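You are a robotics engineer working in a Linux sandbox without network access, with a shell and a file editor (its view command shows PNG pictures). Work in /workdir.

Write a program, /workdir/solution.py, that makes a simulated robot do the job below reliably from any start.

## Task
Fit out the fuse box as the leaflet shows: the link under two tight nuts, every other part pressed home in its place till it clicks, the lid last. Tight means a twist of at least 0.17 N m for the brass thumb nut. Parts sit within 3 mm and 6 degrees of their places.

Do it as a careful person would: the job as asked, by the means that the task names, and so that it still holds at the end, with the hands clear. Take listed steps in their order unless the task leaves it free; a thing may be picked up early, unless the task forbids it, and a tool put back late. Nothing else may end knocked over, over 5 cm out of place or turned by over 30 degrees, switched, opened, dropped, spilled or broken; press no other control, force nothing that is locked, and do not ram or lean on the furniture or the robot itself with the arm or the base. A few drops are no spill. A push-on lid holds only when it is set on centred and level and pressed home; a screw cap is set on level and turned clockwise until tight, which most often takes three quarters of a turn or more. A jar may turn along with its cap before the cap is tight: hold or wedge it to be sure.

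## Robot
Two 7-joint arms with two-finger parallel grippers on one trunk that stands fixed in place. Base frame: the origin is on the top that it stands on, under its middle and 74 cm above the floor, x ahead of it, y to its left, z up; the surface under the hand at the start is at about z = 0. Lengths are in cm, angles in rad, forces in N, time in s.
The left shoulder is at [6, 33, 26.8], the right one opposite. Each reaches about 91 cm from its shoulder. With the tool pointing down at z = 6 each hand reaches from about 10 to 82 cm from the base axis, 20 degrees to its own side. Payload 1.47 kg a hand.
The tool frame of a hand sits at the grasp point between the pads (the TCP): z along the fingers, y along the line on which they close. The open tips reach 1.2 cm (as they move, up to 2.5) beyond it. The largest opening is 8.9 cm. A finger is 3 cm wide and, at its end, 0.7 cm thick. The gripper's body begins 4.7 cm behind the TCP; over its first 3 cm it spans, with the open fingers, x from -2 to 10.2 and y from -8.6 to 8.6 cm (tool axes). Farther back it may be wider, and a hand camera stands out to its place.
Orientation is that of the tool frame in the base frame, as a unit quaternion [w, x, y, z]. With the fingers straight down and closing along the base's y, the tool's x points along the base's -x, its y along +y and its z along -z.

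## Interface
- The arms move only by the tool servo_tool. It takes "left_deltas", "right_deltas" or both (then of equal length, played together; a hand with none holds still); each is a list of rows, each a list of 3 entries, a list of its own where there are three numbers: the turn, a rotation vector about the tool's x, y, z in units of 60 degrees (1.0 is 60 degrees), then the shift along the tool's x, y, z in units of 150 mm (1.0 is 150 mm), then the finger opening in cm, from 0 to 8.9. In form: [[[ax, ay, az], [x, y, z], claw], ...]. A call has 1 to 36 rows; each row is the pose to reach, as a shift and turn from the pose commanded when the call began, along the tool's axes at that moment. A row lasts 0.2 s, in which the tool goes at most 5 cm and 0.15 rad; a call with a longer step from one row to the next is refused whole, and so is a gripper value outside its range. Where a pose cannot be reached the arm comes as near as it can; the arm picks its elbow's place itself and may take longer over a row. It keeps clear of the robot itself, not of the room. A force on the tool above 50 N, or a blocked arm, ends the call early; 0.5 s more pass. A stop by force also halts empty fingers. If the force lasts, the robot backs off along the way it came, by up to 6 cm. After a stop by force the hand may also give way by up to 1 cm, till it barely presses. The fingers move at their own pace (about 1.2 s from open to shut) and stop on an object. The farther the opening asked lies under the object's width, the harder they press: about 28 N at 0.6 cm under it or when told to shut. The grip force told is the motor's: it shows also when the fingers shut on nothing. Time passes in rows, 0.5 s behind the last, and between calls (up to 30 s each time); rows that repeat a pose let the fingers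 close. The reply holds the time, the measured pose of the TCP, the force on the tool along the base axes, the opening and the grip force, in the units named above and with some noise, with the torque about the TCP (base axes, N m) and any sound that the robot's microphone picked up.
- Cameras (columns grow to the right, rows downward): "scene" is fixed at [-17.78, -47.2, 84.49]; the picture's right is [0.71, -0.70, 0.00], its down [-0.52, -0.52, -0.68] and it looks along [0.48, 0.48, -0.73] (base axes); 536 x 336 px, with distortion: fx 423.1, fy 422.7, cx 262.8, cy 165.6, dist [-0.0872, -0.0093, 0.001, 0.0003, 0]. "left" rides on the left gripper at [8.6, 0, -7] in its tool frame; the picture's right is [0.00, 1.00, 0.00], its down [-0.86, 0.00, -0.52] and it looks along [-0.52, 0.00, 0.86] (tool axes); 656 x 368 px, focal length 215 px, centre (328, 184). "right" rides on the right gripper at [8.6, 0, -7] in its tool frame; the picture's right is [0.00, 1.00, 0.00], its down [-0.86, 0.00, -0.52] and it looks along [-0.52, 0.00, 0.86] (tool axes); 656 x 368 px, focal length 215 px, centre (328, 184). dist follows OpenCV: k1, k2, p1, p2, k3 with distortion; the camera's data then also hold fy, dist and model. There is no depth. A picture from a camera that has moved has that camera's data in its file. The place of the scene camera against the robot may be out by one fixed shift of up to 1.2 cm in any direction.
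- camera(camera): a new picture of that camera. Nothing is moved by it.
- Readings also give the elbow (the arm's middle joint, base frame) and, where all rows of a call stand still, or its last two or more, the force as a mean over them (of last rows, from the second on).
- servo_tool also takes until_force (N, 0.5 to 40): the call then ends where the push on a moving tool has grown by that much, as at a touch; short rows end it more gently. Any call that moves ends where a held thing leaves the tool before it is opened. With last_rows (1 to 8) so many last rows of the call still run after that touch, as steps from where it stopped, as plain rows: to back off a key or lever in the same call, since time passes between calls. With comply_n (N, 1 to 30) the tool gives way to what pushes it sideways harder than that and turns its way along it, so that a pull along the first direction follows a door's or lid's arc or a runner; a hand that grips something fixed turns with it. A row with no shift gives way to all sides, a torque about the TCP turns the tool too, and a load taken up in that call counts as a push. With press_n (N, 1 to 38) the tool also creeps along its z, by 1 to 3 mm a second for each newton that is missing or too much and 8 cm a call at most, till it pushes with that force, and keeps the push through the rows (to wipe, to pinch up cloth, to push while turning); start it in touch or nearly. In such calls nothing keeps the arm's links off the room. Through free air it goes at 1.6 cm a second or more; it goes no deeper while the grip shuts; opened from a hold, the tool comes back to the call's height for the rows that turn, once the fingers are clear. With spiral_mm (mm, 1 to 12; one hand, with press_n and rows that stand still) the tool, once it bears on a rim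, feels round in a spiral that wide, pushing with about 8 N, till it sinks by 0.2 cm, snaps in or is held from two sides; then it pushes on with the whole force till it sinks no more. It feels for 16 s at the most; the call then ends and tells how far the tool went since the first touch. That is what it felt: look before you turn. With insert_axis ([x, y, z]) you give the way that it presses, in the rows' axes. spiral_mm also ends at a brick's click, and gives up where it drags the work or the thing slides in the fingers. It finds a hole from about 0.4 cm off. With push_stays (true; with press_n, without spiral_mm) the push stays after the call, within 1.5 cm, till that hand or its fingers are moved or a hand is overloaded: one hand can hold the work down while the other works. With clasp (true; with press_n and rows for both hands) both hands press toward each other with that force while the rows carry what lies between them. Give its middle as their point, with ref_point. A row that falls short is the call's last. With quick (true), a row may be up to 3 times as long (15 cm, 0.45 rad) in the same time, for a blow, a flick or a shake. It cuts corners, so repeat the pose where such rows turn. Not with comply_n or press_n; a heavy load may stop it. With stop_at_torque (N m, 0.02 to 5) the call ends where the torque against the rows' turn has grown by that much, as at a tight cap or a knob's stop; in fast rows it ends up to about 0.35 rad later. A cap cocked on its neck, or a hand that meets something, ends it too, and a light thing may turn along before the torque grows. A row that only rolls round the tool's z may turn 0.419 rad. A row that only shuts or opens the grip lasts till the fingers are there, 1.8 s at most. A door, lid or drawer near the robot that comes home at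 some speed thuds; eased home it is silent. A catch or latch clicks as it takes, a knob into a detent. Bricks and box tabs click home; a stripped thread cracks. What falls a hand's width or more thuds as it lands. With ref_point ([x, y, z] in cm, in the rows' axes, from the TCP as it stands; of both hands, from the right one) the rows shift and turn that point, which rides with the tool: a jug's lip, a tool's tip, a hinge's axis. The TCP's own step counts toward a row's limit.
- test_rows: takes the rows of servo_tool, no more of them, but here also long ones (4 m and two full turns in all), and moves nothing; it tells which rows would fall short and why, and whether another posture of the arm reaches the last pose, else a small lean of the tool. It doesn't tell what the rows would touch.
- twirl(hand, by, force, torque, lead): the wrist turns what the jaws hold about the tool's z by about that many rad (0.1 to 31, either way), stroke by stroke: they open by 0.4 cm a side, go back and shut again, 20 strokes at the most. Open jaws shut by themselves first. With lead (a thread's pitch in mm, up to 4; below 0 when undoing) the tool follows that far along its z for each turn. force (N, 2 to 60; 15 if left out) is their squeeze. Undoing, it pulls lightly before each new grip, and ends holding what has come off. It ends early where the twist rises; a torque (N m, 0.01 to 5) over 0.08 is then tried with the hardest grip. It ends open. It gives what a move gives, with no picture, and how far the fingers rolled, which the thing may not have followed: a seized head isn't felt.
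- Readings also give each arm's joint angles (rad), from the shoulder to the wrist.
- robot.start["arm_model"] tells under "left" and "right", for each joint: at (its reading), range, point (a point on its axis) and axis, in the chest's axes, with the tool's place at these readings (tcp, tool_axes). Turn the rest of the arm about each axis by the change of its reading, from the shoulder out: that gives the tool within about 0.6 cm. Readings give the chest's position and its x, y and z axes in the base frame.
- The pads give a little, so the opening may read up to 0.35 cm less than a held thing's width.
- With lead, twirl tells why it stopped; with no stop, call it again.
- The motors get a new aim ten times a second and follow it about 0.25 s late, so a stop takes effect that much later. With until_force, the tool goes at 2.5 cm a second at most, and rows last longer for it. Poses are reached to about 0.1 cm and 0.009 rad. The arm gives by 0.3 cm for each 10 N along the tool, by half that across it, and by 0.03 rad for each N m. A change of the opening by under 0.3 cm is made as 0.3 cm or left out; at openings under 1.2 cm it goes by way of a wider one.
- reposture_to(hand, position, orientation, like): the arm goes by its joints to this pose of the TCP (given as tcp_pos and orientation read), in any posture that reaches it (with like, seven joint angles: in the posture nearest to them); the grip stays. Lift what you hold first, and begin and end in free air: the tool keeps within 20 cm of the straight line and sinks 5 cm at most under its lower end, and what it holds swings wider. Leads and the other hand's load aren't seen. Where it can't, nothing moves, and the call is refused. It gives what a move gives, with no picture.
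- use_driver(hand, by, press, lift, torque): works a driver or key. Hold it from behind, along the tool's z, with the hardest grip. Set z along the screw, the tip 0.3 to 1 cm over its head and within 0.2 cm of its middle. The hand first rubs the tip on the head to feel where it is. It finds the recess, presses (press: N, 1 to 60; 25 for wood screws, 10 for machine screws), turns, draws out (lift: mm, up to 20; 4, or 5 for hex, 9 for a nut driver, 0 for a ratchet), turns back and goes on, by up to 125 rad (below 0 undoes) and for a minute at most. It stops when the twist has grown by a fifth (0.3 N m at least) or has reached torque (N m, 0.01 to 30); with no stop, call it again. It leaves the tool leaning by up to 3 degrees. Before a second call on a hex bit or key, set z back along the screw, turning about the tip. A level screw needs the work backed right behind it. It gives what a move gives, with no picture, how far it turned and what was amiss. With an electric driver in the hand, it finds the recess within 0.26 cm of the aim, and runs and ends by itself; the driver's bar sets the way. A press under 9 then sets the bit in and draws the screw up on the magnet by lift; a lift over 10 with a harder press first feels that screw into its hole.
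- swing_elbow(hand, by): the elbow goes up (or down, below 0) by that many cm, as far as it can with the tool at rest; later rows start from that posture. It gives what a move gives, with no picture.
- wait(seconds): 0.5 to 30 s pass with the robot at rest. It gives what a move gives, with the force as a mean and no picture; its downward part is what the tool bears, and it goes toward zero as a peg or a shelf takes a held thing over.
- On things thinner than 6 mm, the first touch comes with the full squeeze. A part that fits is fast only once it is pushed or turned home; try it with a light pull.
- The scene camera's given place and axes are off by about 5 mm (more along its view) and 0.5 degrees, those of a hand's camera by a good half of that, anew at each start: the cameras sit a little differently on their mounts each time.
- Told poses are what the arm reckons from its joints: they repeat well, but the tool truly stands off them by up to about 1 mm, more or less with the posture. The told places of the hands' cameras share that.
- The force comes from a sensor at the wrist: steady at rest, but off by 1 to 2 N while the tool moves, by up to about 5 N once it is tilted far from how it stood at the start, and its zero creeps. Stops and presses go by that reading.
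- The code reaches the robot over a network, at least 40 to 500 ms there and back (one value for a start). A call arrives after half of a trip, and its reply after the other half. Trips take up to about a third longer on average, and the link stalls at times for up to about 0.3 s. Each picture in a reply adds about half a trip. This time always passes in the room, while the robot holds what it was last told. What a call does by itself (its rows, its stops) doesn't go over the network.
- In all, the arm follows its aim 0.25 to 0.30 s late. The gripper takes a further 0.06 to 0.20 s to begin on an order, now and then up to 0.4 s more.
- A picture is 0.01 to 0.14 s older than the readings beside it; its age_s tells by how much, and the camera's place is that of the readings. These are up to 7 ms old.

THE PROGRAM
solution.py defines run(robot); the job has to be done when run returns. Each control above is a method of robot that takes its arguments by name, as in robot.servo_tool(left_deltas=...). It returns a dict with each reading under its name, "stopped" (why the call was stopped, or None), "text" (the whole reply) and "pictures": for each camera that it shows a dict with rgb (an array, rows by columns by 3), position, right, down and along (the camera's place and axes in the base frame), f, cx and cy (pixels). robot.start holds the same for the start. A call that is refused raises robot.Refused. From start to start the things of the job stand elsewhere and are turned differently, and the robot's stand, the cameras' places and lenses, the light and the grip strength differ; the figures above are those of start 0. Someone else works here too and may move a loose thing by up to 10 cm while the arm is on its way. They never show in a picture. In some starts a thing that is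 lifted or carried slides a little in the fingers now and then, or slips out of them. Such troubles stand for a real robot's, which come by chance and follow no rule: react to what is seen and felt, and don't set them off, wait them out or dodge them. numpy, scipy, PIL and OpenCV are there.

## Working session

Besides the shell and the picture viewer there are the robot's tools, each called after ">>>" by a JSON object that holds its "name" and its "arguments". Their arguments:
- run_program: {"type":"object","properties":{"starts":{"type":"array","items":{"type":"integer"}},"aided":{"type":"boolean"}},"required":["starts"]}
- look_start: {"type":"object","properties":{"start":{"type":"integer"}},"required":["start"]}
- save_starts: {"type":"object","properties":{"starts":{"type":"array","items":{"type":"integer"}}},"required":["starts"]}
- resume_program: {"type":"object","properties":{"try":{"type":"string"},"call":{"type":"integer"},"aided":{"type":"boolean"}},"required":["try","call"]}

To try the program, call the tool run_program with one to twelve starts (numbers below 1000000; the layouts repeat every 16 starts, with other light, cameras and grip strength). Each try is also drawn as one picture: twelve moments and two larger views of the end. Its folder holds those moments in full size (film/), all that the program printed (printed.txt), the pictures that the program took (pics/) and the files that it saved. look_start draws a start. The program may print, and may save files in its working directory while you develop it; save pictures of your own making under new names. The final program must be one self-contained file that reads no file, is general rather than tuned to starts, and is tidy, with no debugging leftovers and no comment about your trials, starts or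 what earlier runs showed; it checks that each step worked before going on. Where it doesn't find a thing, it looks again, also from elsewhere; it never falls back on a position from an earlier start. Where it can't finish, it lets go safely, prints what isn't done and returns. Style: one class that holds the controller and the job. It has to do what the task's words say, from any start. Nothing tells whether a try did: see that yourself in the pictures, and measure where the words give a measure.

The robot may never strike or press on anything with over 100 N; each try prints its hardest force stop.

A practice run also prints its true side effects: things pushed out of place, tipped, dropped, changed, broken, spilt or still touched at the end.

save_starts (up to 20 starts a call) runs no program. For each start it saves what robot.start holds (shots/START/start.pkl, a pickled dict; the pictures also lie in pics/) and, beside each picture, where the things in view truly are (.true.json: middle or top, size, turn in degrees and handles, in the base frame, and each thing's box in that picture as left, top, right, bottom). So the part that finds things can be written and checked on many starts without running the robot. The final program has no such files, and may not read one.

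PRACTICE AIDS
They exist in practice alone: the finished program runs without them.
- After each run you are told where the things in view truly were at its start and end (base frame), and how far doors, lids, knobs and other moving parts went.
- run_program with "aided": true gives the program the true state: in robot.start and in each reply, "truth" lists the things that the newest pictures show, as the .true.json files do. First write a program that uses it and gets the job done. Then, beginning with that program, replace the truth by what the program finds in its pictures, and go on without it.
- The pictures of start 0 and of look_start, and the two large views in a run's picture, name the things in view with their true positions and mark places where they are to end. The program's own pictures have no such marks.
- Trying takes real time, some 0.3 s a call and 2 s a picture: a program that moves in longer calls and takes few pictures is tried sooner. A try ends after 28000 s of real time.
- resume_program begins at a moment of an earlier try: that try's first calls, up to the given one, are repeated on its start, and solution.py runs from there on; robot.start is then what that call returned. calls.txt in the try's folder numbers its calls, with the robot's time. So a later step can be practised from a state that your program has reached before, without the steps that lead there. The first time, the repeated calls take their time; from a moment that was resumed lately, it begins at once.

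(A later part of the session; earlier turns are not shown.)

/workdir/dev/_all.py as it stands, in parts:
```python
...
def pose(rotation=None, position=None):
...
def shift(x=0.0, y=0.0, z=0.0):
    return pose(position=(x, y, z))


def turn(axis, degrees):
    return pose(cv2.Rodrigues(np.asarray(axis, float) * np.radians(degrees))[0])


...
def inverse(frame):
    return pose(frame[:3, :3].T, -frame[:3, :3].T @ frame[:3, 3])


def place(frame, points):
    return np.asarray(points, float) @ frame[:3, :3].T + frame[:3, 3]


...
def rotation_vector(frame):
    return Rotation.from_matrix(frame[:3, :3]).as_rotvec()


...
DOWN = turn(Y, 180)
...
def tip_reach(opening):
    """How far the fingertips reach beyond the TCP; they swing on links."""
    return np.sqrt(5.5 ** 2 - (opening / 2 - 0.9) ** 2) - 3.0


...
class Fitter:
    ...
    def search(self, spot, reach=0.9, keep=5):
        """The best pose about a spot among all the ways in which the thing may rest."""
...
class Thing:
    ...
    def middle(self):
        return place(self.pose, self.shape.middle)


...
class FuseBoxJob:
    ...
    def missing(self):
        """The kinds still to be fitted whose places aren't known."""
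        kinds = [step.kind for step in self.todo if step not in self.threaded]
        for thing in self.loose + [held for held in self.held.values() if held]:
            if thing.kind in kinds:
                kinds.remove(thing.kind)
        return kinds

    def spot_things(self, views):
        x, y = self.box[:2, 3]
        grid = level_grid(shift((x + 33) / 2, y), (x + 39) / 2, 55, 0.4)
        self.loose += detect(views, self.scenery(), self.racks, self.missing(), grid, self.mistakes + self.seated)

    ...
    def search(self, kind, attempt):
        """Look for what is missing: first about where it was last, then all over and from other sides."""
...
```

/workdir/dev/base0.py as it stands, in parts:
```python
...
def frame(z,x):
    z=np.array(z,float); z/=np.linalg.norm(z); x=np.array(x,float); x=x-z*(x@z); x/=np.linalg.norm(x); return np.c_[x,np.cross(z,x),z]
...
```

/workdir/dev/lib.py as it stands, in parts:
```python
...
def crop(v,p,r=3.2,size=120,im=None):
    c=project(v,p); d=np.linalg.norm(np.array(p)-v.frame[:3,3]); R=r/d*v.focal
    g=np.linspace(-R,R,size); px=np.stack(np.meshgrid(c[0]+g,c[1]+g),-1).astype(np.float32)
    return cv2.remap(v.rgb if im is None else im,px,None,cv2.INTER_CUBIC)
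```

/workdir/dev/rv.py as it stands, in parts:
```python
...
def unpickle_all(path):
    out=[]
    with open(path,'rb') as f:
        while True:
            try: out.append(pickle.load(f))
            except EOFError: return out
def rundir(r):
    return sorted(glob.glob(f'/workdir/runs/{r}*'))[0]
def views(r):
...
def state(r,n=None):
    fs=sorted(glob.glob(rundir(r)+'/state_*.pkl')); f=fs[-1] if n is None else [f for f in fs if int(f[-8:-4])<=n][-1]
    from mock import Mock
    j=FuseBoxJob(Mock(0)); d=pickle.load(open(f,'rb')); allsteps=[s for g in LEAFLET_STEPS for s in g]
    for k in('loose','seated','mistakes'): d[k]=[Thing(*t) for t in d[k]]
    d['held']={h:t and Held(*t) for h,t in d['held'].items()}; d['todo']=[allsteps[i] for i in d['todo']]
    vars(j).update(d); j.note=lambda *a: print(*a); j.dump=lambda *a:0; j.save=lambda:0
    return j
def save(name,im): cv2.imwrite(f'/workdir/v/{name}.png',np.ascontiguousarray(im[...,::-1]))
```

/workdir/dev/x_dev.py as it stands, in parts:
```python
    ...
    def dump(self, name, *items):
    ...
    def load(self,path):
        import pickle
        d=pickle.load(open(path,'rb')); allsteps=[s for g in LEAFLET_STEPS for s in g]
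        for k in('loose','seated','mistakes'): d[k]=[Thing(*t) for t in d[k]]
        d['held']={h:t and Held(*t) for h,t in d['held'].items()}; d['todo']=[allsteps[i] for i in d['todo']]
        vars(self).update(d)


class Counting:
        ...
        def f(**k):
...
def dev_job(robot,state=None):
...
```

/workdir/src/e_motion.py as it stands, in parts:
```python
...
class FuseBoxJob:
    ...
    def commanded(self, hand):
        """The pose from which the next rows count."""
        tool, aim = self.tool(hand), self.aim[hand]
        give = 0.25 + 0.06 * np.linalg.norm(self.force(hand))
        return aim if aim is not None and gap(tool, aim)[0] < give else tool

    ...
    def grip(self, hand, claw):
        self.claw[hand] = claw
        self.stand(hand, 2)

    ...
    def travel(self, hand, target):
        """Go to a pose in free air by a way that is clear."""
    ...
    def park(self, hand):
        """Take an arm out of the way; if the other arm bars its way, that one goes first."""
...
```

View /workdir/runs/028_start54/film.png

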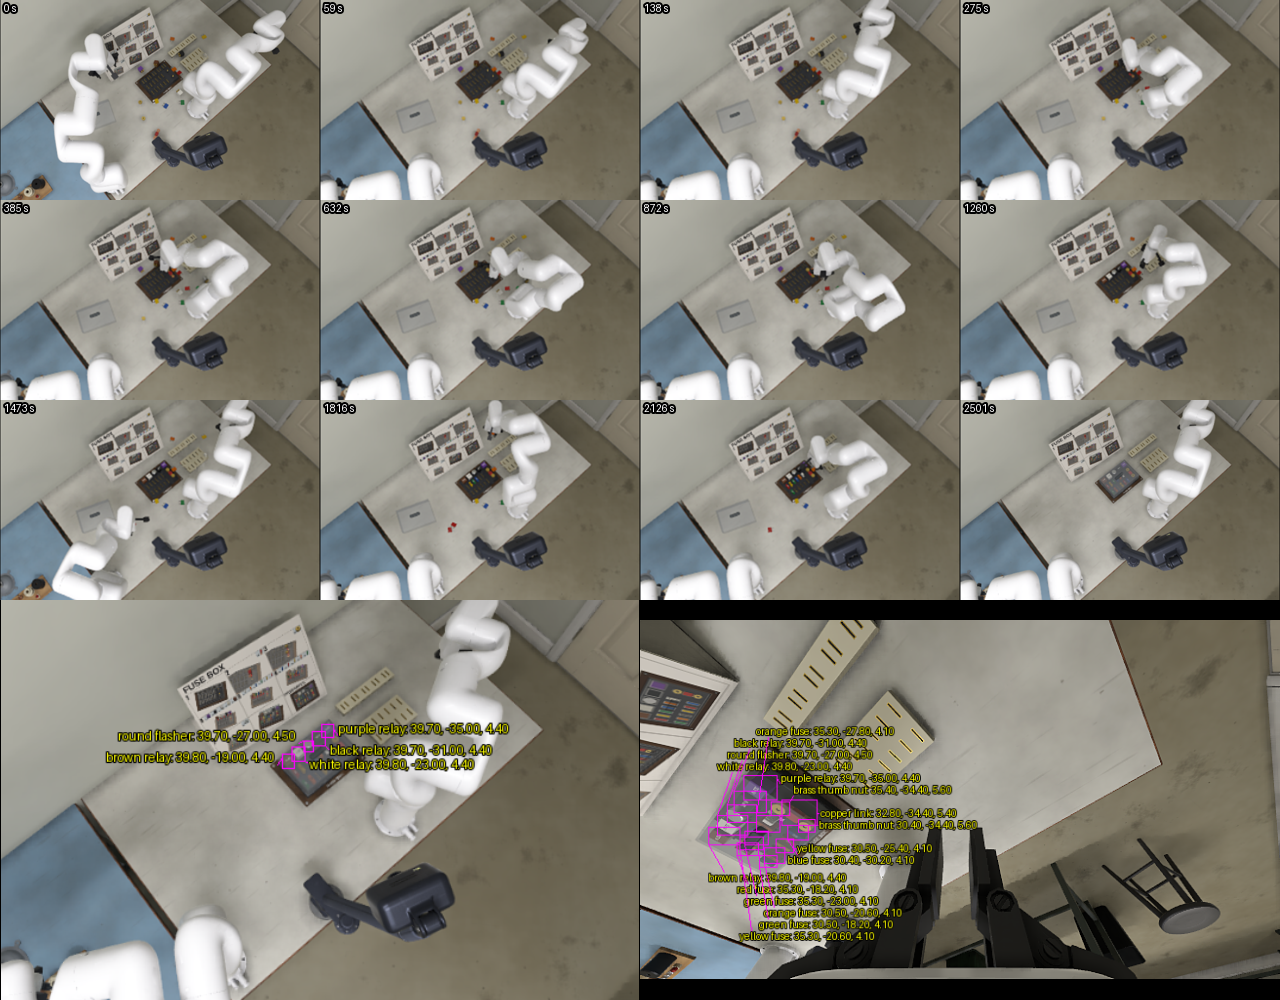

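```bash
cd /workdir && cat dev/cl.py; ./cl 028 51 171 176; ./cl 028 51 207 210; cat > /tmp/s1.py <<'E'
from rv import *
import re
for r in ('028_start51',):
  for n,name,k,rep,aim,bias in unpickle_all(rundir(r)+'/calls.pkl'):
    t=rep.get('text','')
    m=[l for l in t.split('\n') if 'short' in l or 'would' in l]
    if m: print(n,name,m[0][:260])
E
./py /tmp/s1.py
```

```text
from rv import *
import re,os
np.set_printoptions(precision=2,suppress=True,linewidth=220)
r=f'{sys.argv[1]}_start{sys.argv[2]}'; a,b=int(sys.argv[3]),int(sys.argv[4])
cs=unpickle_all(rundir(r)+'/calls.pkl'); j=state(r)
for n,name,k,rd,aim,bias in cs:
    if a<=n<=b and name!='camera':
        h=k.get('hand') or [h for h in HANDS if h+'_deltas' in k][0]; j.readings=rd; j.bias=bias; T=j.tool(h)
        m=re.search(r'\(row [^\n]*',rd['text'])
        print(n,name[:5],h[0],len(k.get(h+'_deltas',[])),*[f'{x}={y}' for x,y in k.items() if x in('until_force','press_n','stop_at_torque','spiral_mm')],T[:3,3],T[:3,2],'q',j.angles(h) if len(sys.argv)>5 else '','op',rd[h+'_gripper_width'],'F',j.force(h),rd.get('heard') or '',(rd['stopped'] or '')[:int(os.environ.get('S',30))],m.group(0)[:110] if m else '')
171 repos l 0 [22.95 30.37 14.39] [-0.58 -0.04 -0.81] q  op 3.4 F [ 0.1  0.3 -0.1]   
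172 servo l 3 [18.83 30.08  8.67] [-0.59 -0.04 -0.81] q  op 3.4 F [0.  0.6 0. ]   
174 servo l 2 [18.88 29.07  8.69] [-0.58  0.08 -0.81] q  op 3.4 F [ 0.   0.6 -0.2]   
175 servo l 2 until_force=12 [16.72 29.39  5.77] [-0.58  0.08 -0.81] q  op 3.4 F [ 0.   0.5 -0.3]   
176 servo l 7 until_force=7 [16.77 29.38  5.8 ] [-0.58  0.08 -0.81] q  op 3.4 F [0.1 0.4 0. ]   (row 1: the arm would meet the robot's body; short by 0.4 cm and 0.0 rad)
208 servo r 3 [18.41 26.78  8.64] [-0.47  0.35 -0.81] q  op 3.4 F [ 0.2 -0.3 -0.5]   
209 servo r 2 until_force=12 [16.53 28.08  5.6 ] [-0.47  0.35 -0.81] q  op 3.4 F [-0.4 -0.6  0.2]   
210 servo r 7 until_force=7 [16.02 28.52  4.62] [-0.47  0.35 -0.81] q  op 3.4 F [ 0.  -0.3  0. ]   (row 4: the arm would meet the robot's body; short by 0.6 cm and 0.0 rad)
176 servo_tool left hand out of reach, approached as far as the arm can: row 1 (row 1: the arm would meet the robot's body; short by 0.4 cm and 0.0 rad)
185 servo_tool left hand out of reach, approached as far as the arm can: row 1 (row 1: the arm would meet the robot's body; short by 0.4 cm and 0.0 rad)
192 servo_tool left hand out of reach, approached as far as the arm can: row 2 (row 2: the arm would meet the robot's body; short by 1.5 cm and 0.0 rad)
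201 servo_tool left hand out of reach, approached as far as the arm can: row 1 (row 1: the arm would meet the robot's body; short by 0.5 cm and 0.0 rad)
210 servo_tool right hand out of reach, approached as far as the arm can: row 4 (row 4: the arm would meet the robot's body; short by 0.6 cm and 0.0 rad)
218 servo_tool right hand out of reach, approached as far as the arm can: row 2 (row 2: the arm would meet the robot's body; short by 0.5 cm and 0.0 rad)
227 servo_tool left hand out of reach, approached as far as the arm can: row 2 (row 2: the arm would meet the robot's body; short by 0.8 cm and 0.0 rad)
236 servo_tool left hand out of reach, approached as far as the arm can: row 2 (row 2: the arm would meet the robot's body; short by 0.3 cm and 0.0 rad)
245 servo_tool left hand out of reach, approached as far as the arm can: row 2 (row 2: the arm would meet the robot's body; short by 1.0 cm and 0.0 rad)
254 servo_tool left hand out of reach, approached as far as the arm can: row 2 (row 2: the arm would meet the robot's body; short by 1.2 cm and 0.0 rad)
264 servo_tool right hand out of reach, approached as far as the arm can: row 3 (row 3: the arm would meet the robot's body; short by 0.5 cm and 0.0 rad)
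275 servo_tool left hand out of reach, approached as far as the arm can: row 1 (row 1: the arm would meet the robot's body; short by 0.7 cm and 0.0 rad)
285 servo_tool left hand out of reach, approached as far as the arm can: row 1 (row 1: the arm would meet the robot's body; short by 1.5 cm and 0.0 rad)
292 servo_tool right hand out of reach, approached as far as the arm can: row 3 (row 3: the arm would meet the robot's body; short by 0.7 cm and 0.0 rad)
308 servo_tool left hand out of reach, approached as far as the arm can: row 1 (row 1: the arm would meet the robot's body; short by 0.4 cm and 0.0 rad)
318 servo_tool right hand out of reach, approached as far as the arm can: row 2 (row 2: the arm would meet the robot's body; short by 0.7 cm and 0.0 rad)
331 servo_tool left hand out of reach, approached as far as the arm can: row 3 (row 3: the arm would meet the robot's body; short by 0.6 cm and 0.0 rad)
345 servo_tool right hand out of reach, approached as far as the arm can: row 2 (row 2: the arm would meet the robot's body; short by 0.4 cm and 0.0 rad)
355 servo_tool left hand out of reach, approached as far as the arm can: row 1 (row 1: the arm would meet the robot's body; short by 1.3 cm and 0.0 rad)
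367 servo_tool left hand out of reach, approached as far as the arm can: row 2 (row 2: the arm would meet the robot's body; short by 1.3 cm and 0.0 rad)
```

```bash
cd /workdir && cat > dev/x_exp.py <<'E'
def run(robot):
    import pickle
    j=dev_job(robot); j.box=shift(80,0); j.fixtures=[]
    out=[]
    def rows(hand,path,claw):
        back=inverse(j.commanded(hand))
        return [[(rotation_vector(back@f)/np.radians(60)).tolist(),(place(back,f[:3,3])/15).tolist(),float(claw)] for f in path]
    j.park('right')
    hand='left'; base=np.array([6,33,0.])
    first=True
    for claw in (0.0,4.0):
      j.grip(hand,claw)
      for az in (-90,-45,0,45,90):
        d=turn(Z,az)[:3,0]
        for pitch,cam in ((36,0),(24,0),(50,0),(36,90),(12,0)):
            T=lambda r,z: shift(*(base+r*d+z*Z))@turn(Z,az)@turn(Y,pitch)@DOWN@turn(Z,180+cam)@shift(z=-tip_reach(claw))
            try: j.travel(hand,T(22,9))
            except Setback as e: print('no',az,pitch,cam,e); continue
            for z in (1.2,2.5,4,7):
                path=[T(17,z)]+[T(r,z) for r in np.arange(13,5,-0.25)]
                t=robot.test_rows(left_deltas=rows(hand,path,claw))
                if first: print({k:str(v)[:900] for k,v in t.items() if k in('text','stopped')},list(t)); first=False
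                out.append((claw,az,pitch,cam,z,path,t['text']))
    pickle.dump(out,open('probe.pkl','wb'))
E
./mk dev/x_dev.py dev/x_exp.py
```

```text
2231 solution.py
```

>>> {"name": "run_program", "arguments": {"starts": [0], "aided": true}}

```text
start 0: the program ran to its end; ended at 190 s after 203 calls; force stops 0; side effects: none; picture: runs/029_start0/film.png
truly, at the start (base frame, cm): copper link middle [18.3, 30.5, 0.8], turned -32.0 degrees; brass thumb nut middle [29.8, 21.4, 0.8], turned -161.0 degrees; brass thumb nut middle [26.3, 45.8, 0.8], turned -143.0 degrees; brown relay middle [36.9, -38.3, 1.4], turned -52.0 degrees; white relay middle [49.0, -8.0, 1.4], turned -95.0 degrees; round flasher middle [18.2, -20.5, 1.4], turned -172.0 degrees; black relay middle [53.7, -25.0, 1.4], turned -124.0 degrees; purple relay middle [51.0, 4.8, 1.4], turned -80.0 degrees; red fuse middle [37.5, -31.3, 0.5], turned 98.0 degrees; yellow fuse middle [15.6, -12.3, 0.5], turned -18.0 degrees; green fuse middle [20.5, -5.8, 0.5], turned -5.0 degrees; blue fuse middle [49.7, -15.7, 0.5], turned 91.0 degrees; orange fuse middle [17.8, 6.5, 0.5], turned -134.0 degrees; green fuse middle [44.9, 1.6, 1.0], turned 0.0 degrees; yellow fuse middle [13.6, -3.4, 0.5], turned -142.0 degrees; red fuse middle [62.9, -24.5, 0.5], turned -133.0 degrees
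truly, at the end (base frame, cm): copper link middle [18.3, 30.5, 0.8], turned -32.0 degrees; brass thumb nut middle [29.8, 21.4, 0.8], turned -161.0 degrees; brass thumb nut middle [26.3, 45.8, 0.8], turned -143.0 degrees; brown relay middle [36.9, -38.3, 1.4], turned -52.0 degrees; white relay middle [49.0, -8.0, 1.4], turned -95.0 degrees; black relay middle [53.7, -25.0, 1.4], turned -124.0 degrees; purple relay middle [51.0, 4.8, 1.4], turned -80.0 degrees; red fuse middle [37.5, -31.3, 0.5], turned 98.0 degrees; yellow fuse middle [15.6, -12.3, 0.5], turned -18.0 degrees; green fuse middle [20.5, -5.8, 0.5], turned -5.0 degrees; blue fuse middle [49.7, -15.7, 0.5], turned 91.0 degrees; orange fuse middle [17.8, 6.5, 0.5], turned -134.0 degrees; green fuse middle [44.9, 1.6, 1.0], turned 0.0 degrees; orange fuse middle [19.8, -42.1, 0.5], turned 125.0 degrees; yellow fuse middle [13.6, -3.4, 0.5], turned -142.0 degrees; blue fuse middle [39.0, -17.9, 0.5], turned 39.0 degrees
no -90 36 0 there is no clear way for the left arm
no -90 24 0 there is no clear way for the left arm
no -90 50 0 there is no clear way for the left arm
no -90 36 90 there is no clear way for the left arm
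no -90 12 0 there is no clear way for the left arm
{'stopped': 'None', 'text': "left hand would fall short: row 23, 24, 25, 26, 27, 28, 29, 30, 31, 32, 33 (row 23: the arm would meet the robot's body; short by 0.5 cm and 0.0 rad; no clear posture reaches the last pose from here)"} ['stopped', 'text', 'left hand would fall short', 'truth', 'pictures']
no -90 36 0 there is no clear way for the left arm
no -90 24 0 there is no clear way for the left arm
no -90 50 0 there is no clear way for the left arm
no -90 36 90 there is no clear way for the left arm
no -90 12 0 there is no clear way for the left arm
```

```bash
cd /workdir && cat > /tmp/s2.py <<'E'
from rv import *
import re
out=pickle.load(open('/workdir/runs/029_start0/probe.pkl','rb'))
tab={}
for claw,az,pitch,cam,z,path,text in out:
    m=re.search(r'\(row (\d+): ([^;]*); short by ([\d.]+)',text)
    if m:
        k=int(m[1]); T=path[k-1]; tip=place(T,(0,0,tip_reach(claw))); r=np.hypot(tip[0]-6,tip[1]-33)+float(m[3])
        s='%5.1f%s'%(r,{'body':'b'}.get(m[2].split()[-1],m[2].split()[-1][:2]))
    else: s=' none'
    tab.setdefault((claw,pitch,cam),{}).setdefault(az,[]).append(s)
for k,v in tab.items(): print(k,' | '.join(f'{az}:'+''.join(x) for az,x in v.items()))
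print({re.search(r'\(row (\d+): ([^;]*);',t[-1])[2] for t in out if 'row' in t[-1]})
E
./py /tmp/s2.py
```

```text
(0.0, 36, 0) -45:  8.3b  9.2b  9.2b  9.2b | 0:  8.8b  9.6b  9.6b  9.6b | 45:  8.2b  9.2b  9.2b  9.2b | 90:  6.9b  7.9b  7.9b  7.9b
(0.0, 24, 0) -45:  8.8b  9.2b  9.3b  9.3b | 0:  9.2b  9.8b  9.8b  9.8b | 45:  8.5b  9.2b  9.3b  9.3b | 90:  7.2b  7.9b  8.1b  8.0b
(0.0, 50, 0) -45:  7.7b  8.9b  8.9b  8.9b | 0:  8.2b  9.4b  9.4b  9.4b | 45:  7.7b  8.9b  8.9b  8.9b | 90:  6.5b  7.7b  7.7b  7.7b
(0.0, 36, 90) -45:  8.3b  8.5b  8.5b  8.5b | 0:  8.9b  9.0b  9.0b  9.0b | 45:  8.3b  8.5b  8.5b  8.5b | 90:  7.0b  7.2b  7.2b  7.2b
(0.0, 12, 0) -45: 11.8b 10.4sh 10.0b 10.0b | 0: 11.8b 10.5sh 10.5b 10.0b | 45: 11.8b 10.4sh 10.4b 10.0b | 90: 11.5sh 10.4sh  9.8sh 10.0b
(4.0, 36, 0) -45:  8.3b  9.2b  9.2b  9.2b | 0:  8.4b  9.3b  9.3b  9.3b | 45:  8.3b  9.2b  9.2b  9.2b | 90:  7.0b  8.0b  8.0b  8.0b
(4.0, 24, 0) -45:  8.9b  9.2b  9.2b  9.2b | 0:  8.8b  9.4b  9.5b  9.5b | 45:  8.5b  9.2b  9.2b  9.2b | 90:  7.4b  8.0b  8.2b  8.2b
(4.0, 50, 0) -45:  7.7b  8.9b  8.9b  8.9b | 0:  8.0b  9.2b  9.1b  9.1b | 45:  7.7b  8.9b  8.9b  8.9b | 90:  6.5b  7.8b  7.8b  7.8b
(4.0, 36, 90) -45: 10.2b 10.2b 10.2b 10.2b | 0: 10.8b 10.8b 10.8b 10.7b | 45: 10.2b 10.2b 10.2b 10.2b | 90:  8.9b  8.9b  8.9b  8.9b
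(4.0, 12, 0) -45: 11.8b 10.5sh  9.9sh 10.0b | 0: 11.8b 10.5sh 10.5b 10.0b | 45: 11.8b 10.5sh 10.4b 10.0b | 90: 11.5sh 10.5sh  9.8sh 10.0b
{'joint 2, 4 at its end (1 is at the shoulder)', "the arm would meet the robot's body", 'joint 4 at its end (1 is at the shoulder)'}
```

```bash
cd /workdir && W=170 ./lg 028 54 495 700 | head -60; ./cl 028 54 590 593; grep -h "red fuse" runs/028_start54/pics/*.true.json 2>/dev/null | head -1 | cut -c1-100
```

```text
[503 t1234] review red fuse red fuse 0.27 0.25 [ 30.08 -40.5 0.92] [-0.35 0.93 -0.04]
[503 t1234] grasp red fuse right move 8.28 4.04 [ 30.33 -41.4 3.39] [-0.05 0.35 -0.94]
[507 t1243] SETBACK the red fuse isn't between the pads of the right hand
[516 t1260] review red fuse red fuse 0.29 0.32 [ 30.06 -40.46 0.9 ] [-0.37 0.93 -0.03]
[516 t1260] grasp red fuse right move 9.36 4.04 [ 30.54 -41.41 3.42] [-0.04 0.37 -0.93]
[520 t1267] STOPPED servo_tool stopped in row 2 (right hand): the held thing left the tool
[520 t1270] SETBACK the red fuse isn't between the pads of the right hand
[529 t1287] review red fuse red fuse 0.36 0.44 [ 19.05 -36.84 0.43] [-0. 1. -0.]
[529 t1287] grasp red fuse right move 9.59 4.04 [ 20.05 -37.51 2.99] [-0.34 0.23 -0.91]
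[539 t1307] aside red fuse [25.72 4.92 0.4 ] [-0.41 0. -0.91] [0.03 0.25]
[550 t1326] review red fuse red fuse 0.35 0.34 [23.9 4.87 0.43] [ 0. 1. -0.]
[550 t1326] grasp red fuse left pass 1.64 4.04 [23.02 4.88 2.6 ] [-0. -0. -1.]
[556 t1336] STOPPED reposture_to stopped (left hand): the held thing left the tool
[556 t1339] SETBACK the red fuse has left the left hand
[570 t1374] review red fuse red fuse 0.31 0.37 [ 29.8 -40.2 1.01] [-0.39 0.92 0. ]
[570 t1374] grasp red fuse right move 10.90 4.58 [ 29.81 -40.69 3.32] [-0. 0.21 -0.98]
[579 t1392] aside red fuse [24.03 3.34 1.36] [-0.21 0. -0.98] [0.93 0.92]
[589 t1412] review red fuse red fuse 0.23 0.26 [23.02 5.87 0.43] [-0. 1. 0.]
[591 t1418] review red fuse red fuse 0.21 0.16 [23.02 5.87 0.43] [-0. 1. -0.]
[591 t1418] grasp red fuse left pass 1.62 4.04 [22.56 5.12 2.6 ] [-0. 0. -1.]
[593 t1424] SETBACK the left hand has met something
[602 t1443] review red fuse red fuse 0.31 0.30 [22.86 5.84 0.43] [-0. 1. -0.]
[602 t1443] grasp red fuse right pass 1.88 4.04 [22.41 5.08 2.6 ] [-0. 0. -1.]
[605 t1449] SETBACK the right hand has met something
[614 t1465] review red fuse red fuse 0.28 0.26 [22.63 5.92 0.43] [-0. 1. -0.]
[614 t1465] grasp red fuse left pass 5.12 4.04 [22.17 5.17 2.6 ] [-0. 0. -1.]
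[617 t1471] SETBACK the left hand has met something
[626 t1489] review red fuse red fuse 0.31 0.29 [22.6 5.9 0.43] [ 0. 1. -0.]
[626 t1489] grasp red fuse right pass 5.38 4.04 [22.14 5.16 2.6 ] [ 0. -0. -1.]
[629 t1495] SETBACK the right hand has met something
[637 t1506] review red fuse red fuse 0.28 0.29 [22.59 5.99 0.43] [0. 1. 0.]
[637 t1506] grasp red fuse right move 7.90 4.04 [22.66 6.09 2.6 ] [ 0. -0. -1.]
[640 t1512] SETBACK the right hand has met something
[649 t1531] review red fuse red fuse 0.27 0.27 [22.53 6.08 0.43] [-0. 1. 0.]
[649 t1531] grasp red fuse left move 7.70 4.04 [22.6 6.18 2.6 ] [-0. 0. -1.]
[652 t1537] SETBACK the left hand has met something
[659 t1546] review red fuse red fuse 0.29 0.26 [22.39 6.14 0.43] [ 0. 1. -0.]
[659 t1546] grasp red fuse left move 8.20 4.04 [23.02 7.06 2.6 ] [ 0. -0. -1.]
[662 t1552] SETBACK the left hand has met something
[672 t1568] review yellow fuse yellow fuse 0.25 0.29 [ 40.04 -71.62 0.43] [ 0. 1. -0.]
[672 t1568] grasp yellow fuse right pass 1.88 4.04 [ 40.9 -71.76 2.6 ] [ 0. 0. -1.]
[684 t1588] held yellow fuse 65.88 59.23 [0.32 0.92] [ 0.14 -0.04 -0.07] [0. 2.54 0. ] ('err', [0.12, -0.11, -0.05], 52)
[696 t1607] held yellow fuse 31.86 28.90 [0.32 0.74] [-0.04 -0.07 -0.07] [-0. 0.22 0. ] ('err', [0.08, -0.02, 0.01], 2)
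[699 t1612] gate 0.38
590 repos l 0 [22.58  5.1   9.58] [-0.  0. -1.] q  op 3.99 F [-1.4 -1.2 -1.5]   
592 servo l 2 until_force=12 [22.55  5.14  5.83] [-0.  0. -1.] q  op 3.99 F [-1.4 -1.4 -1.2]   
593 servo l 7 until_force=7 [22.61  5.07  3.54] [ 0.01 -0.   -1.  ] q  op 3.99 F [-1.7 -1.   1.1]  stopped in row 7 (left hand):  
```

```bash
cd /workdir && cat > /tmp/s3.py <<'E'
from rv import *
np.set_printoptions(precision=2,suppress=True,linewidth=200)
V=views('028_start54')
sel=[v for v in V if 556<=v.n<=600]
for v in sel: print(v.n,v.hand,v.frame[:3,3],[(t['name'],t['centre'],t['tilt']) for t in v.truth if 'red' in t['name']])
ims=[cv2.resize(v.rgb,None,fx=0.6,fy=0.6) for v in sel[:3]]
c=[crop(v,(30,-40.5,1),4,196) for v in V if 500<=v.n<=520 or 565<=v.n<=571][:6]
save('m',np.vstack([np.hstack(ims)[:,:1176],np.hstack(c)]))
E
./py /tmp/s3.py; ./cl 028 54 503 507;./cl 028 54 517 520;  ./cl 028 54 554 556
```

```text
558 left [17.13 20.69 27.1 ] [('red fuse', [29.8, -40.2, 1.0], 90)]
560 left [19.83 13.99 27.06] [('red fuse', [29.8, -40.2, 1.0], 90)]
563 right [14.52 -0.25 27.34] [('red fuse', [29.8, -40.2, 1.0], 90), ('red fuse', [23.1, 5.8, 0.5], 90)]
567 right [ 22.92 -41.09  15.63] [('red fuse', [29.8, -40.2, 1.0], 90), ('red fuse', [23.1, 5.8, 0.5], 90)]
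570 right [ 30.59 -52.5   15.11] [('red fuse', [29.8, -40.2, 1.0], 90)]
586 left [17.29  5.27 14.89] [('red fuse', [23.7, 4.1, 1.1], 115)]
589 left [24.36 14.6  16.63] [('red fuse', [23.7, 4.1, 1.1], 115)]
591 left [18.02 -2.13 16.6 ] [('red fuse', [23.7, 4.1, 1.1], 115)]
600 right [29.01  1.98 15.12] [('red fuse', [23.5, 3.5, 0.8], 104), ('red fuse', [22.8, 5.9, 0.5], 90)]
504 servo r 1 [ 30.79 -43.87   9.98] [-0.05  0.35 -0.93] q  op 3.99 F [ 0.4  0.2 -0.1]   
505 servo r 2 until_force=12 [ 30.5  -42.53   6.45] [-0.05  0.35 -0.93] q  op 3.99 F [ 0.3  0.5 -0.2]   
506 servo r 7 until_force=7 [ 30.35 -41.44   3.43] [-0.05  0.35 -0.93] q  op 3.99 F [ 0.7  0.3 -0.1]   
507 servo r 2 [ 30.45 -41.55   3.61] [-0.05  0.35 -0.94] q  op 1.67 F [ 0.8 -1.5  3.5]   
517 servo r 1 [ 30.85 -43.99   9.96] [-0.05  0.37 -0.93] q  op 3.99 F [0.5 0.  0.2]   
518 servo r 2 until_force=12 [ 30.7  -42.51   6.41] [-0.05  0.36 -0.93] q  op 3.99 F [0.6 0.3 0. ]   
519 servo r 7 until_force=7 [ 30.57 -41.33   3.42] [-0.05  0.36 -0.93] q  op 3.99 F [0.6 0.3 0.1]   
520 servo r 2 [ 30.63 -41.48   3.62] [-0.04  0.37 -0.93] q  op 1.67 F [0.4 0.1 1.3]  stopped in row 2 (right hand): 
554 servo l 2 [23.01  4.85  2.57] [ 0.  0. -1.] q  op 2.93 F [-1.9 -1.  -0.5]   
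555 servo l 5 [23.16  4.91  9.63] [ 0. -0. -1.] q  op 2.93 F [-1.7 -0.9 -0.9]   
556 repos l 0 [21.81  6.62  9.36] [ 0.18  0.08 -0.98] q  op 1.6 F [-1.5 -0.9 -1.3]  stopped (left hand): the held  
```

View /workdir/v/m.png

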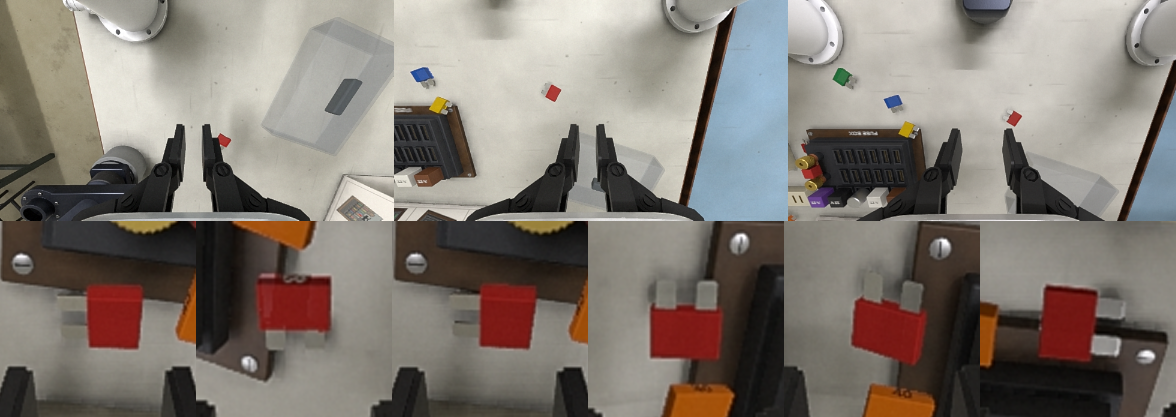

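```bash
cd /workdir && cat > /tmp/s4.py <<'E'
from rv import *
import _all
np.set_printoptions(precision=2,suppress=True,linewidth=200)
V=views('028_start54'); sel=[v for v in V if 556<=v.n<=563]
j=state('028_start54',500)
print([(t.kind,t.middle.round(1)) for t in j.loose if 'red' in t.kind], [s.kind for s in j.todo])
j.loose=[t for t in j.loose if not('red' in t.kind and t.middle[0]<25)]
print(j.missing())
e=_all.examine
def ex(kind,views,known,spot,*a,**k):
    t=e(kind,views,known,spot,*a,**k); print(kind,len(views),spot,t.middle,t.merit); return t
_all.examine=ex
j.spot_things(sel); print(j.missing())
E
./py /tmp/s4.py
```

```text
[('red fuse', array([ 19.1, -36.8,   0.4])), ('red fuse', array([ 30.1, -40.5,   1. ]))] ['red fuse', 'yellow fuse', 'green fuse', 'blue fuse', 'orange fuse', 'puller', 'green fuse', 'orange fuse', 'yellow fuse', 'red fuse', 'blue fuse', 'lid']
['red fuse']
red fuse 2 [23.22  6.21  0.9 ] [23.04  5.8   0.43] 0.31075250171179253
[]
```

```bash
cd /workdir && sed -i 's/base=np.array(\[6,33,0.\])/base=np.array([0,0,0.])/; s/for az in (-90,-45,0,45,90)/for az in (-20,0,30,55,80)/; s/for claw in (0.0,4.0)/for claw in (4.0,)/; s/((36,0),(24,0),(50,0),(36,90),(12,0))/((36,0),(24,0),(0,0),(0,90),(36,180))/; s/T(17,z)\]+\[T(r,z) for r in np.arange(13,5,-0.25)/T(19,z)]+[T(r,z) for r in np.arange(16,4,-0.4)/; s/T(22,9)/T(22,12)/' dev/x_exp.py && ./mk dev/x_dev.py dev/x_exp.py; W=170 ./lg 028 55 560 600 | head; ./cl 028 55 576 583 q;  W=170 ./lg 028 55 810 835 | head; ./cl 028 55 818 822
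```

```text
2231 solution.py
[569 t1464] held yellow fuse 36.73 27.02 [0.24 0.83] [ 0.02 -0.12 -0.06] [0. 1.97 0. ] ('err', [0.01, -0.03, 0.03], 1)
[572 t1471] gate 0.40
[574 t1476] pressed -0.04 True
[581 t1489] SETBACK there is no clear way for the right arm
[590 t1509] review green fuse green fuse 0.35 0.41 [17.8 1.86 0.43] [ 0. 1. -0.]
[590 t1509] grasp green fuse right pass 1.73 4.04 [17.94 0.99 2.6 ] [ 0. 0. -1.]
[600 t1527] held green fuse 71.23 49.19 [0.36 0.97] [-0.07 -0.14 -0.04] [-0. 1.53 -0. ] ('err', [0.05, -0.08, 0.04], 52)
576 servo l 3 [35.25 29.46 11.26] [-0.01 -0.01 -1.  ] q [ 0.11 -0.42  0.    2.81  0.02  0.76  0.1 ] op 1.6 F [-0.3  0.9  0.3]   
577 servo l 2 [35.34 29.55 14.3 ] [-0.01 -0.01 -1.  ] q [ 0.11 -0.49 -0.    2.76  0.01  0.88  0.1 ] op 1.6 F [0.1 0.9 0.3]   
578 repos l 0 [23.98 66.04 29.99] [-0. -0. -1.] q [-1.1  -0.35  0.02  2.18  0.01  1.31 -0.39] op 1.6 F [0.2 0.6 0.1]   
579 servo r 2 [29.72 23.61 12.64] [ 0.35  0.48 -0.8 ] q [ 1.11  0.37 -0.    2.09 -1.03  0.1  -1.99] op 4.07 F [-0.1 -0.7  0.9]   
580 servo r 17 [ 64.86 -11.87   7.07] [-0.11  0.01 -0.99] q [ 0.19  0.79  0.2   1.36 -0.1   1.11 -2.62] op 4.07 F [-0.1 -0.7  1.1]   
582 servo r 2 [ 64.83 -11.84   7.05] [-0.11  0.01 -0.99] q [ 0.19  0.79  0.2   1.36 -0.1   1.11 -2.62] op 4.07 F [-0.2 -0.6  0.8]   
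583 servo r 5 [ 65.53 -11.99  12.99] [-0.11  0.01 -0.99] q [ 0.18  0.74  0.21  1.25 -0.1   1.25 -2.63] op 4.07 F [-0.5 -1.   0.4]   
[818 t1972] review yellow fuse yellow fuse 0.32 0.28 [ 7.49 15.47 0.43] [ 0. 1. -0.]
[818 t1972] grasp yellow fuse left move 11.22 4.58 [ 7.35 15.67 2.96] [-0.23 0.34 -0.91]
[822 t1982] STOPPED servo_tool stopped in row 1 (left hand): the held thing left the tool
[822 t1983] SETBACK the yellow fuse isn't between the pads of the left hand
[831 t2004] review yellow fuse yellow fuse 0.31 0.32 [ 7.89 15.93 0.43] [0. 1. 0.]
[831 t2004] grasp yellow fuse left move 11.71 4.58 [ 8.37 15.23 2.96] [-0.23 0.33 -0.91]
819 servo l 1 [ 8.99 13.29  9.39] [-0.22  0.34 -0.91] q  op 4.6 F [-0.7  1.2 -0.3]   
820 servo l 2 until_force=12 [ 8.12 14.58  5.92] [-0.22  0.34 -0.91] q  op 4.6 F [-0.6  0.7  0. ]   
821 servo l 7 until_force=7 [ 7.38 15.72  2.98] [-0.22  0.34 -0.91] q  op 4.6 F [-0.6  1.2 -0.4]   
822 servo l 2 [ 7.4  15.62  3.07] [-0.22  0.34 -0.91] q  op 2.2 F [0.1 0.2 1.6]  stopped in row 1 (left hand):  
```

>>> {"name": "run_program", "arguments": {"starts": [0]}}

```text
start 0: the program ran to its end; ended at 153 s after 138 calls; force stops 0; side effects: none; picture: runs/030_start0/film.png
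truly, at the start (base frame, cm): copper link middle [18.3, 30.5, 0.8], turned -32.0 degrees; brass thumb nut middle [29.8, 21.4, 0.8], turned -161.0 degrees; brass thumb nut middle [26.3, 45.8, 0.8], turned -143.0 degrees; brown relay middle [36.9, -38.3, 1.4], turned -52.0 degrees; white relay middle [49.0, -8.0, 1.4], turned -95.0 degrees; round flasher middle [18.2, -20.5, 1.4], turned -172.0 degrees; black relay middle [53.7, -25.0, 1.4], turned -124.0 degrees; purple relay middle [51.0, 4.8, 1.4], turned -80.0 degrees; red fuse middle [37.5, -31.3, 0.5], turned 98.0 degrees; yellow fuse middle [15.6, -12.3, 0.5], turned -18.0 degrees; green fuse middle [20.5, -5.8, 0.5], turned -5.0 degrees; blue fuse middle [49.7, -15.7, 0.5], turned 91.0 degrees; orange fuse middle [17.8, 6.5, 0.5], turned -134.0 degrees; green fuse middle [44.9, 1.6, 1.0], turned 0.0 degrees; yellow fuse middle [13.6, -3.4, 0.5], turned -142.0 degrees; red fuse middle [62.9, -24.5, 0.5], turned -133.0 degrees
truly, at the end (base frame, cm): copper link middle [18.3, 30.5, 0.8], turned -32.0 degrees; brass thumb nut middle [29.8, 21.4, 0.8], turned -161.0 degrees; brass thumb nut middle [26.3, 45.8, 0.8], turned -143.0 degrees; brown relay middle [36.9, -38.3, 1.4], turned -52.0 degrees; white relay middle [49.0, -8.0, 1.4], turned -95.0 degrees; black relay middle [53.7, -25.0, 1.4], turned -124.0 degrees; purple relay middle [51.0, 4.8, 1.4], turned -80.0 degrees; red fuse middle [37.5, -31.3, 0.5], turned 98.0 degrees; yellow fuse middle [15.6, -12.3, 0.5], turned -18.0 degrees; green fuse middle [20.5, -5.8, 0.5], turned -5.0 degrees; blue fuse middle [49.7, -15.7, 0.5], turned 91.0 degrees; orange fuse middle [17.8, 6.5, 0.5], turned -134.0 degrees; green fuse middle [44.9, 1.6, 1.0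], turned 0.0 degrees; orange fuse middle [19.8, -42.1, 0.5], turned 125.0 degrees; yellow fuse middle [13.6, -3.4, 0.5], turned -142.0 degrees; blue fuse middle [39.0, -17.9, 0.5], turned 39.0 degrees
{'stopped': 'None', 'text': "left hand would fall short: row 29, 30, 31 (row 29: the arm would meet the robot's body; short by 0.4 cm and 0.0 rad; no clear posture reaches the last pose from here)"} ['stopped', 'text', 'left hand would fall short', 'pictures']
no 80 36 0 there is no clear way for the left arm
no 80 24 0 there is no clear way for the left arm
no 80 0 0 the left hand falls short of its place
no 80 0 90 there is no clear way for the left arm
no 80 36 180 there is no clear way for the left arm
```

```bash
cd /workdir && sed -i 's/029_start0/030_start0/; s/np.hypot(tip\[0\]-6,tip\[1\]-33)/np.hypot(tip[0],tip[1])/' /tmp/s2.py && ./py /tmp/s2.py; cat > /tmp/s5.py <<'E'
from rv import *
np.set_printoptions(precision=2,suppress=True,linewidth=200)
j=state('028_start55',800)
for t in j.loose: print(t.kind,t.middle,t.pose[2,:3])
V=views('028_start55')
print([(t['name'],t['centre']) for v in V if v.n==818 for t in v.truth if 'yellow' in t['name']])
E
./py /tmp/s5.py
```

```text
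(4.0, 36, 0) -20:  5.6b  6.2b  6.1b none | 0:  5.6b  6.2b  6.1b none | 30:  5.6b  6.2b  6.1b none | 55: 29.0sh 27.8sh 26.4sh 23.8sh
(4.0, 24, 0) -20:  5.9b  6.3b  6.3b none | 0:  5.9b  6.3b  6.3b none | 30:  5.9b  6.3b  6.3b none | 55: 29.1sh 27.9sh 26.6sh 23.9sh
(4.0, 0, 0) -20:  7.1b  6.7b  6.6b  5.6b | 0:  7.0b  6.7b  6.6b  5.5b | 30:  7.0b  6.7b  6.5b  5.7b | 55:  7.2b  7.0b  6.8b  6.3b
(4.0, 0, 90) -20: 10.4b 10.0b  8.8b  7.9b | 0: 10.4b 10.0b  8.8b  7.9b | 30: 10.3b 10.0b  8.8b  8.0b | 55: 10.3b 10.0b  8.9b  8.3b
(4.0, 36, 180) -20:  5.6b  6.2b  6.1b none | 0:  5.6b  6.2b  6.1b none | 30:  5.6b  6.2b  6.1b none | 55: 29.0sh 27.8sh 26.4sh 23.8sh
orange fuse [14.36 15.94  0.43] [0. 1. 0.]
red fuse [31.2   6.13  0.43] [0. 1. 0.]
blue fuse [35.7  10.36  1.22] [0.02 1.   0.05]
yellow fuse [ 7.48 15.49  0.43] [ 0.  1. -0.]
lid [34.5  50.95  3.3 ] [-0.  0. -1.]
[('yellow fuse', [7.5, 15.4, 0.5]), ('yellow fuse', [35.3, 29.4, 4.1])]Traceback (most recent call last):
  File "/tmp/s2.py", line 13, in <module>
    print({re.search(r'\(row (\d+): ([^;]*);',t[-1])[2] for t in out if 'row' in t[-1]})
           ~~~~~~~~~~~~~~~~~~~~~~~~~~~~~~~~~~~~~~~~~^^^
TypeError: 'NoneType' object is not subscriptable
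```

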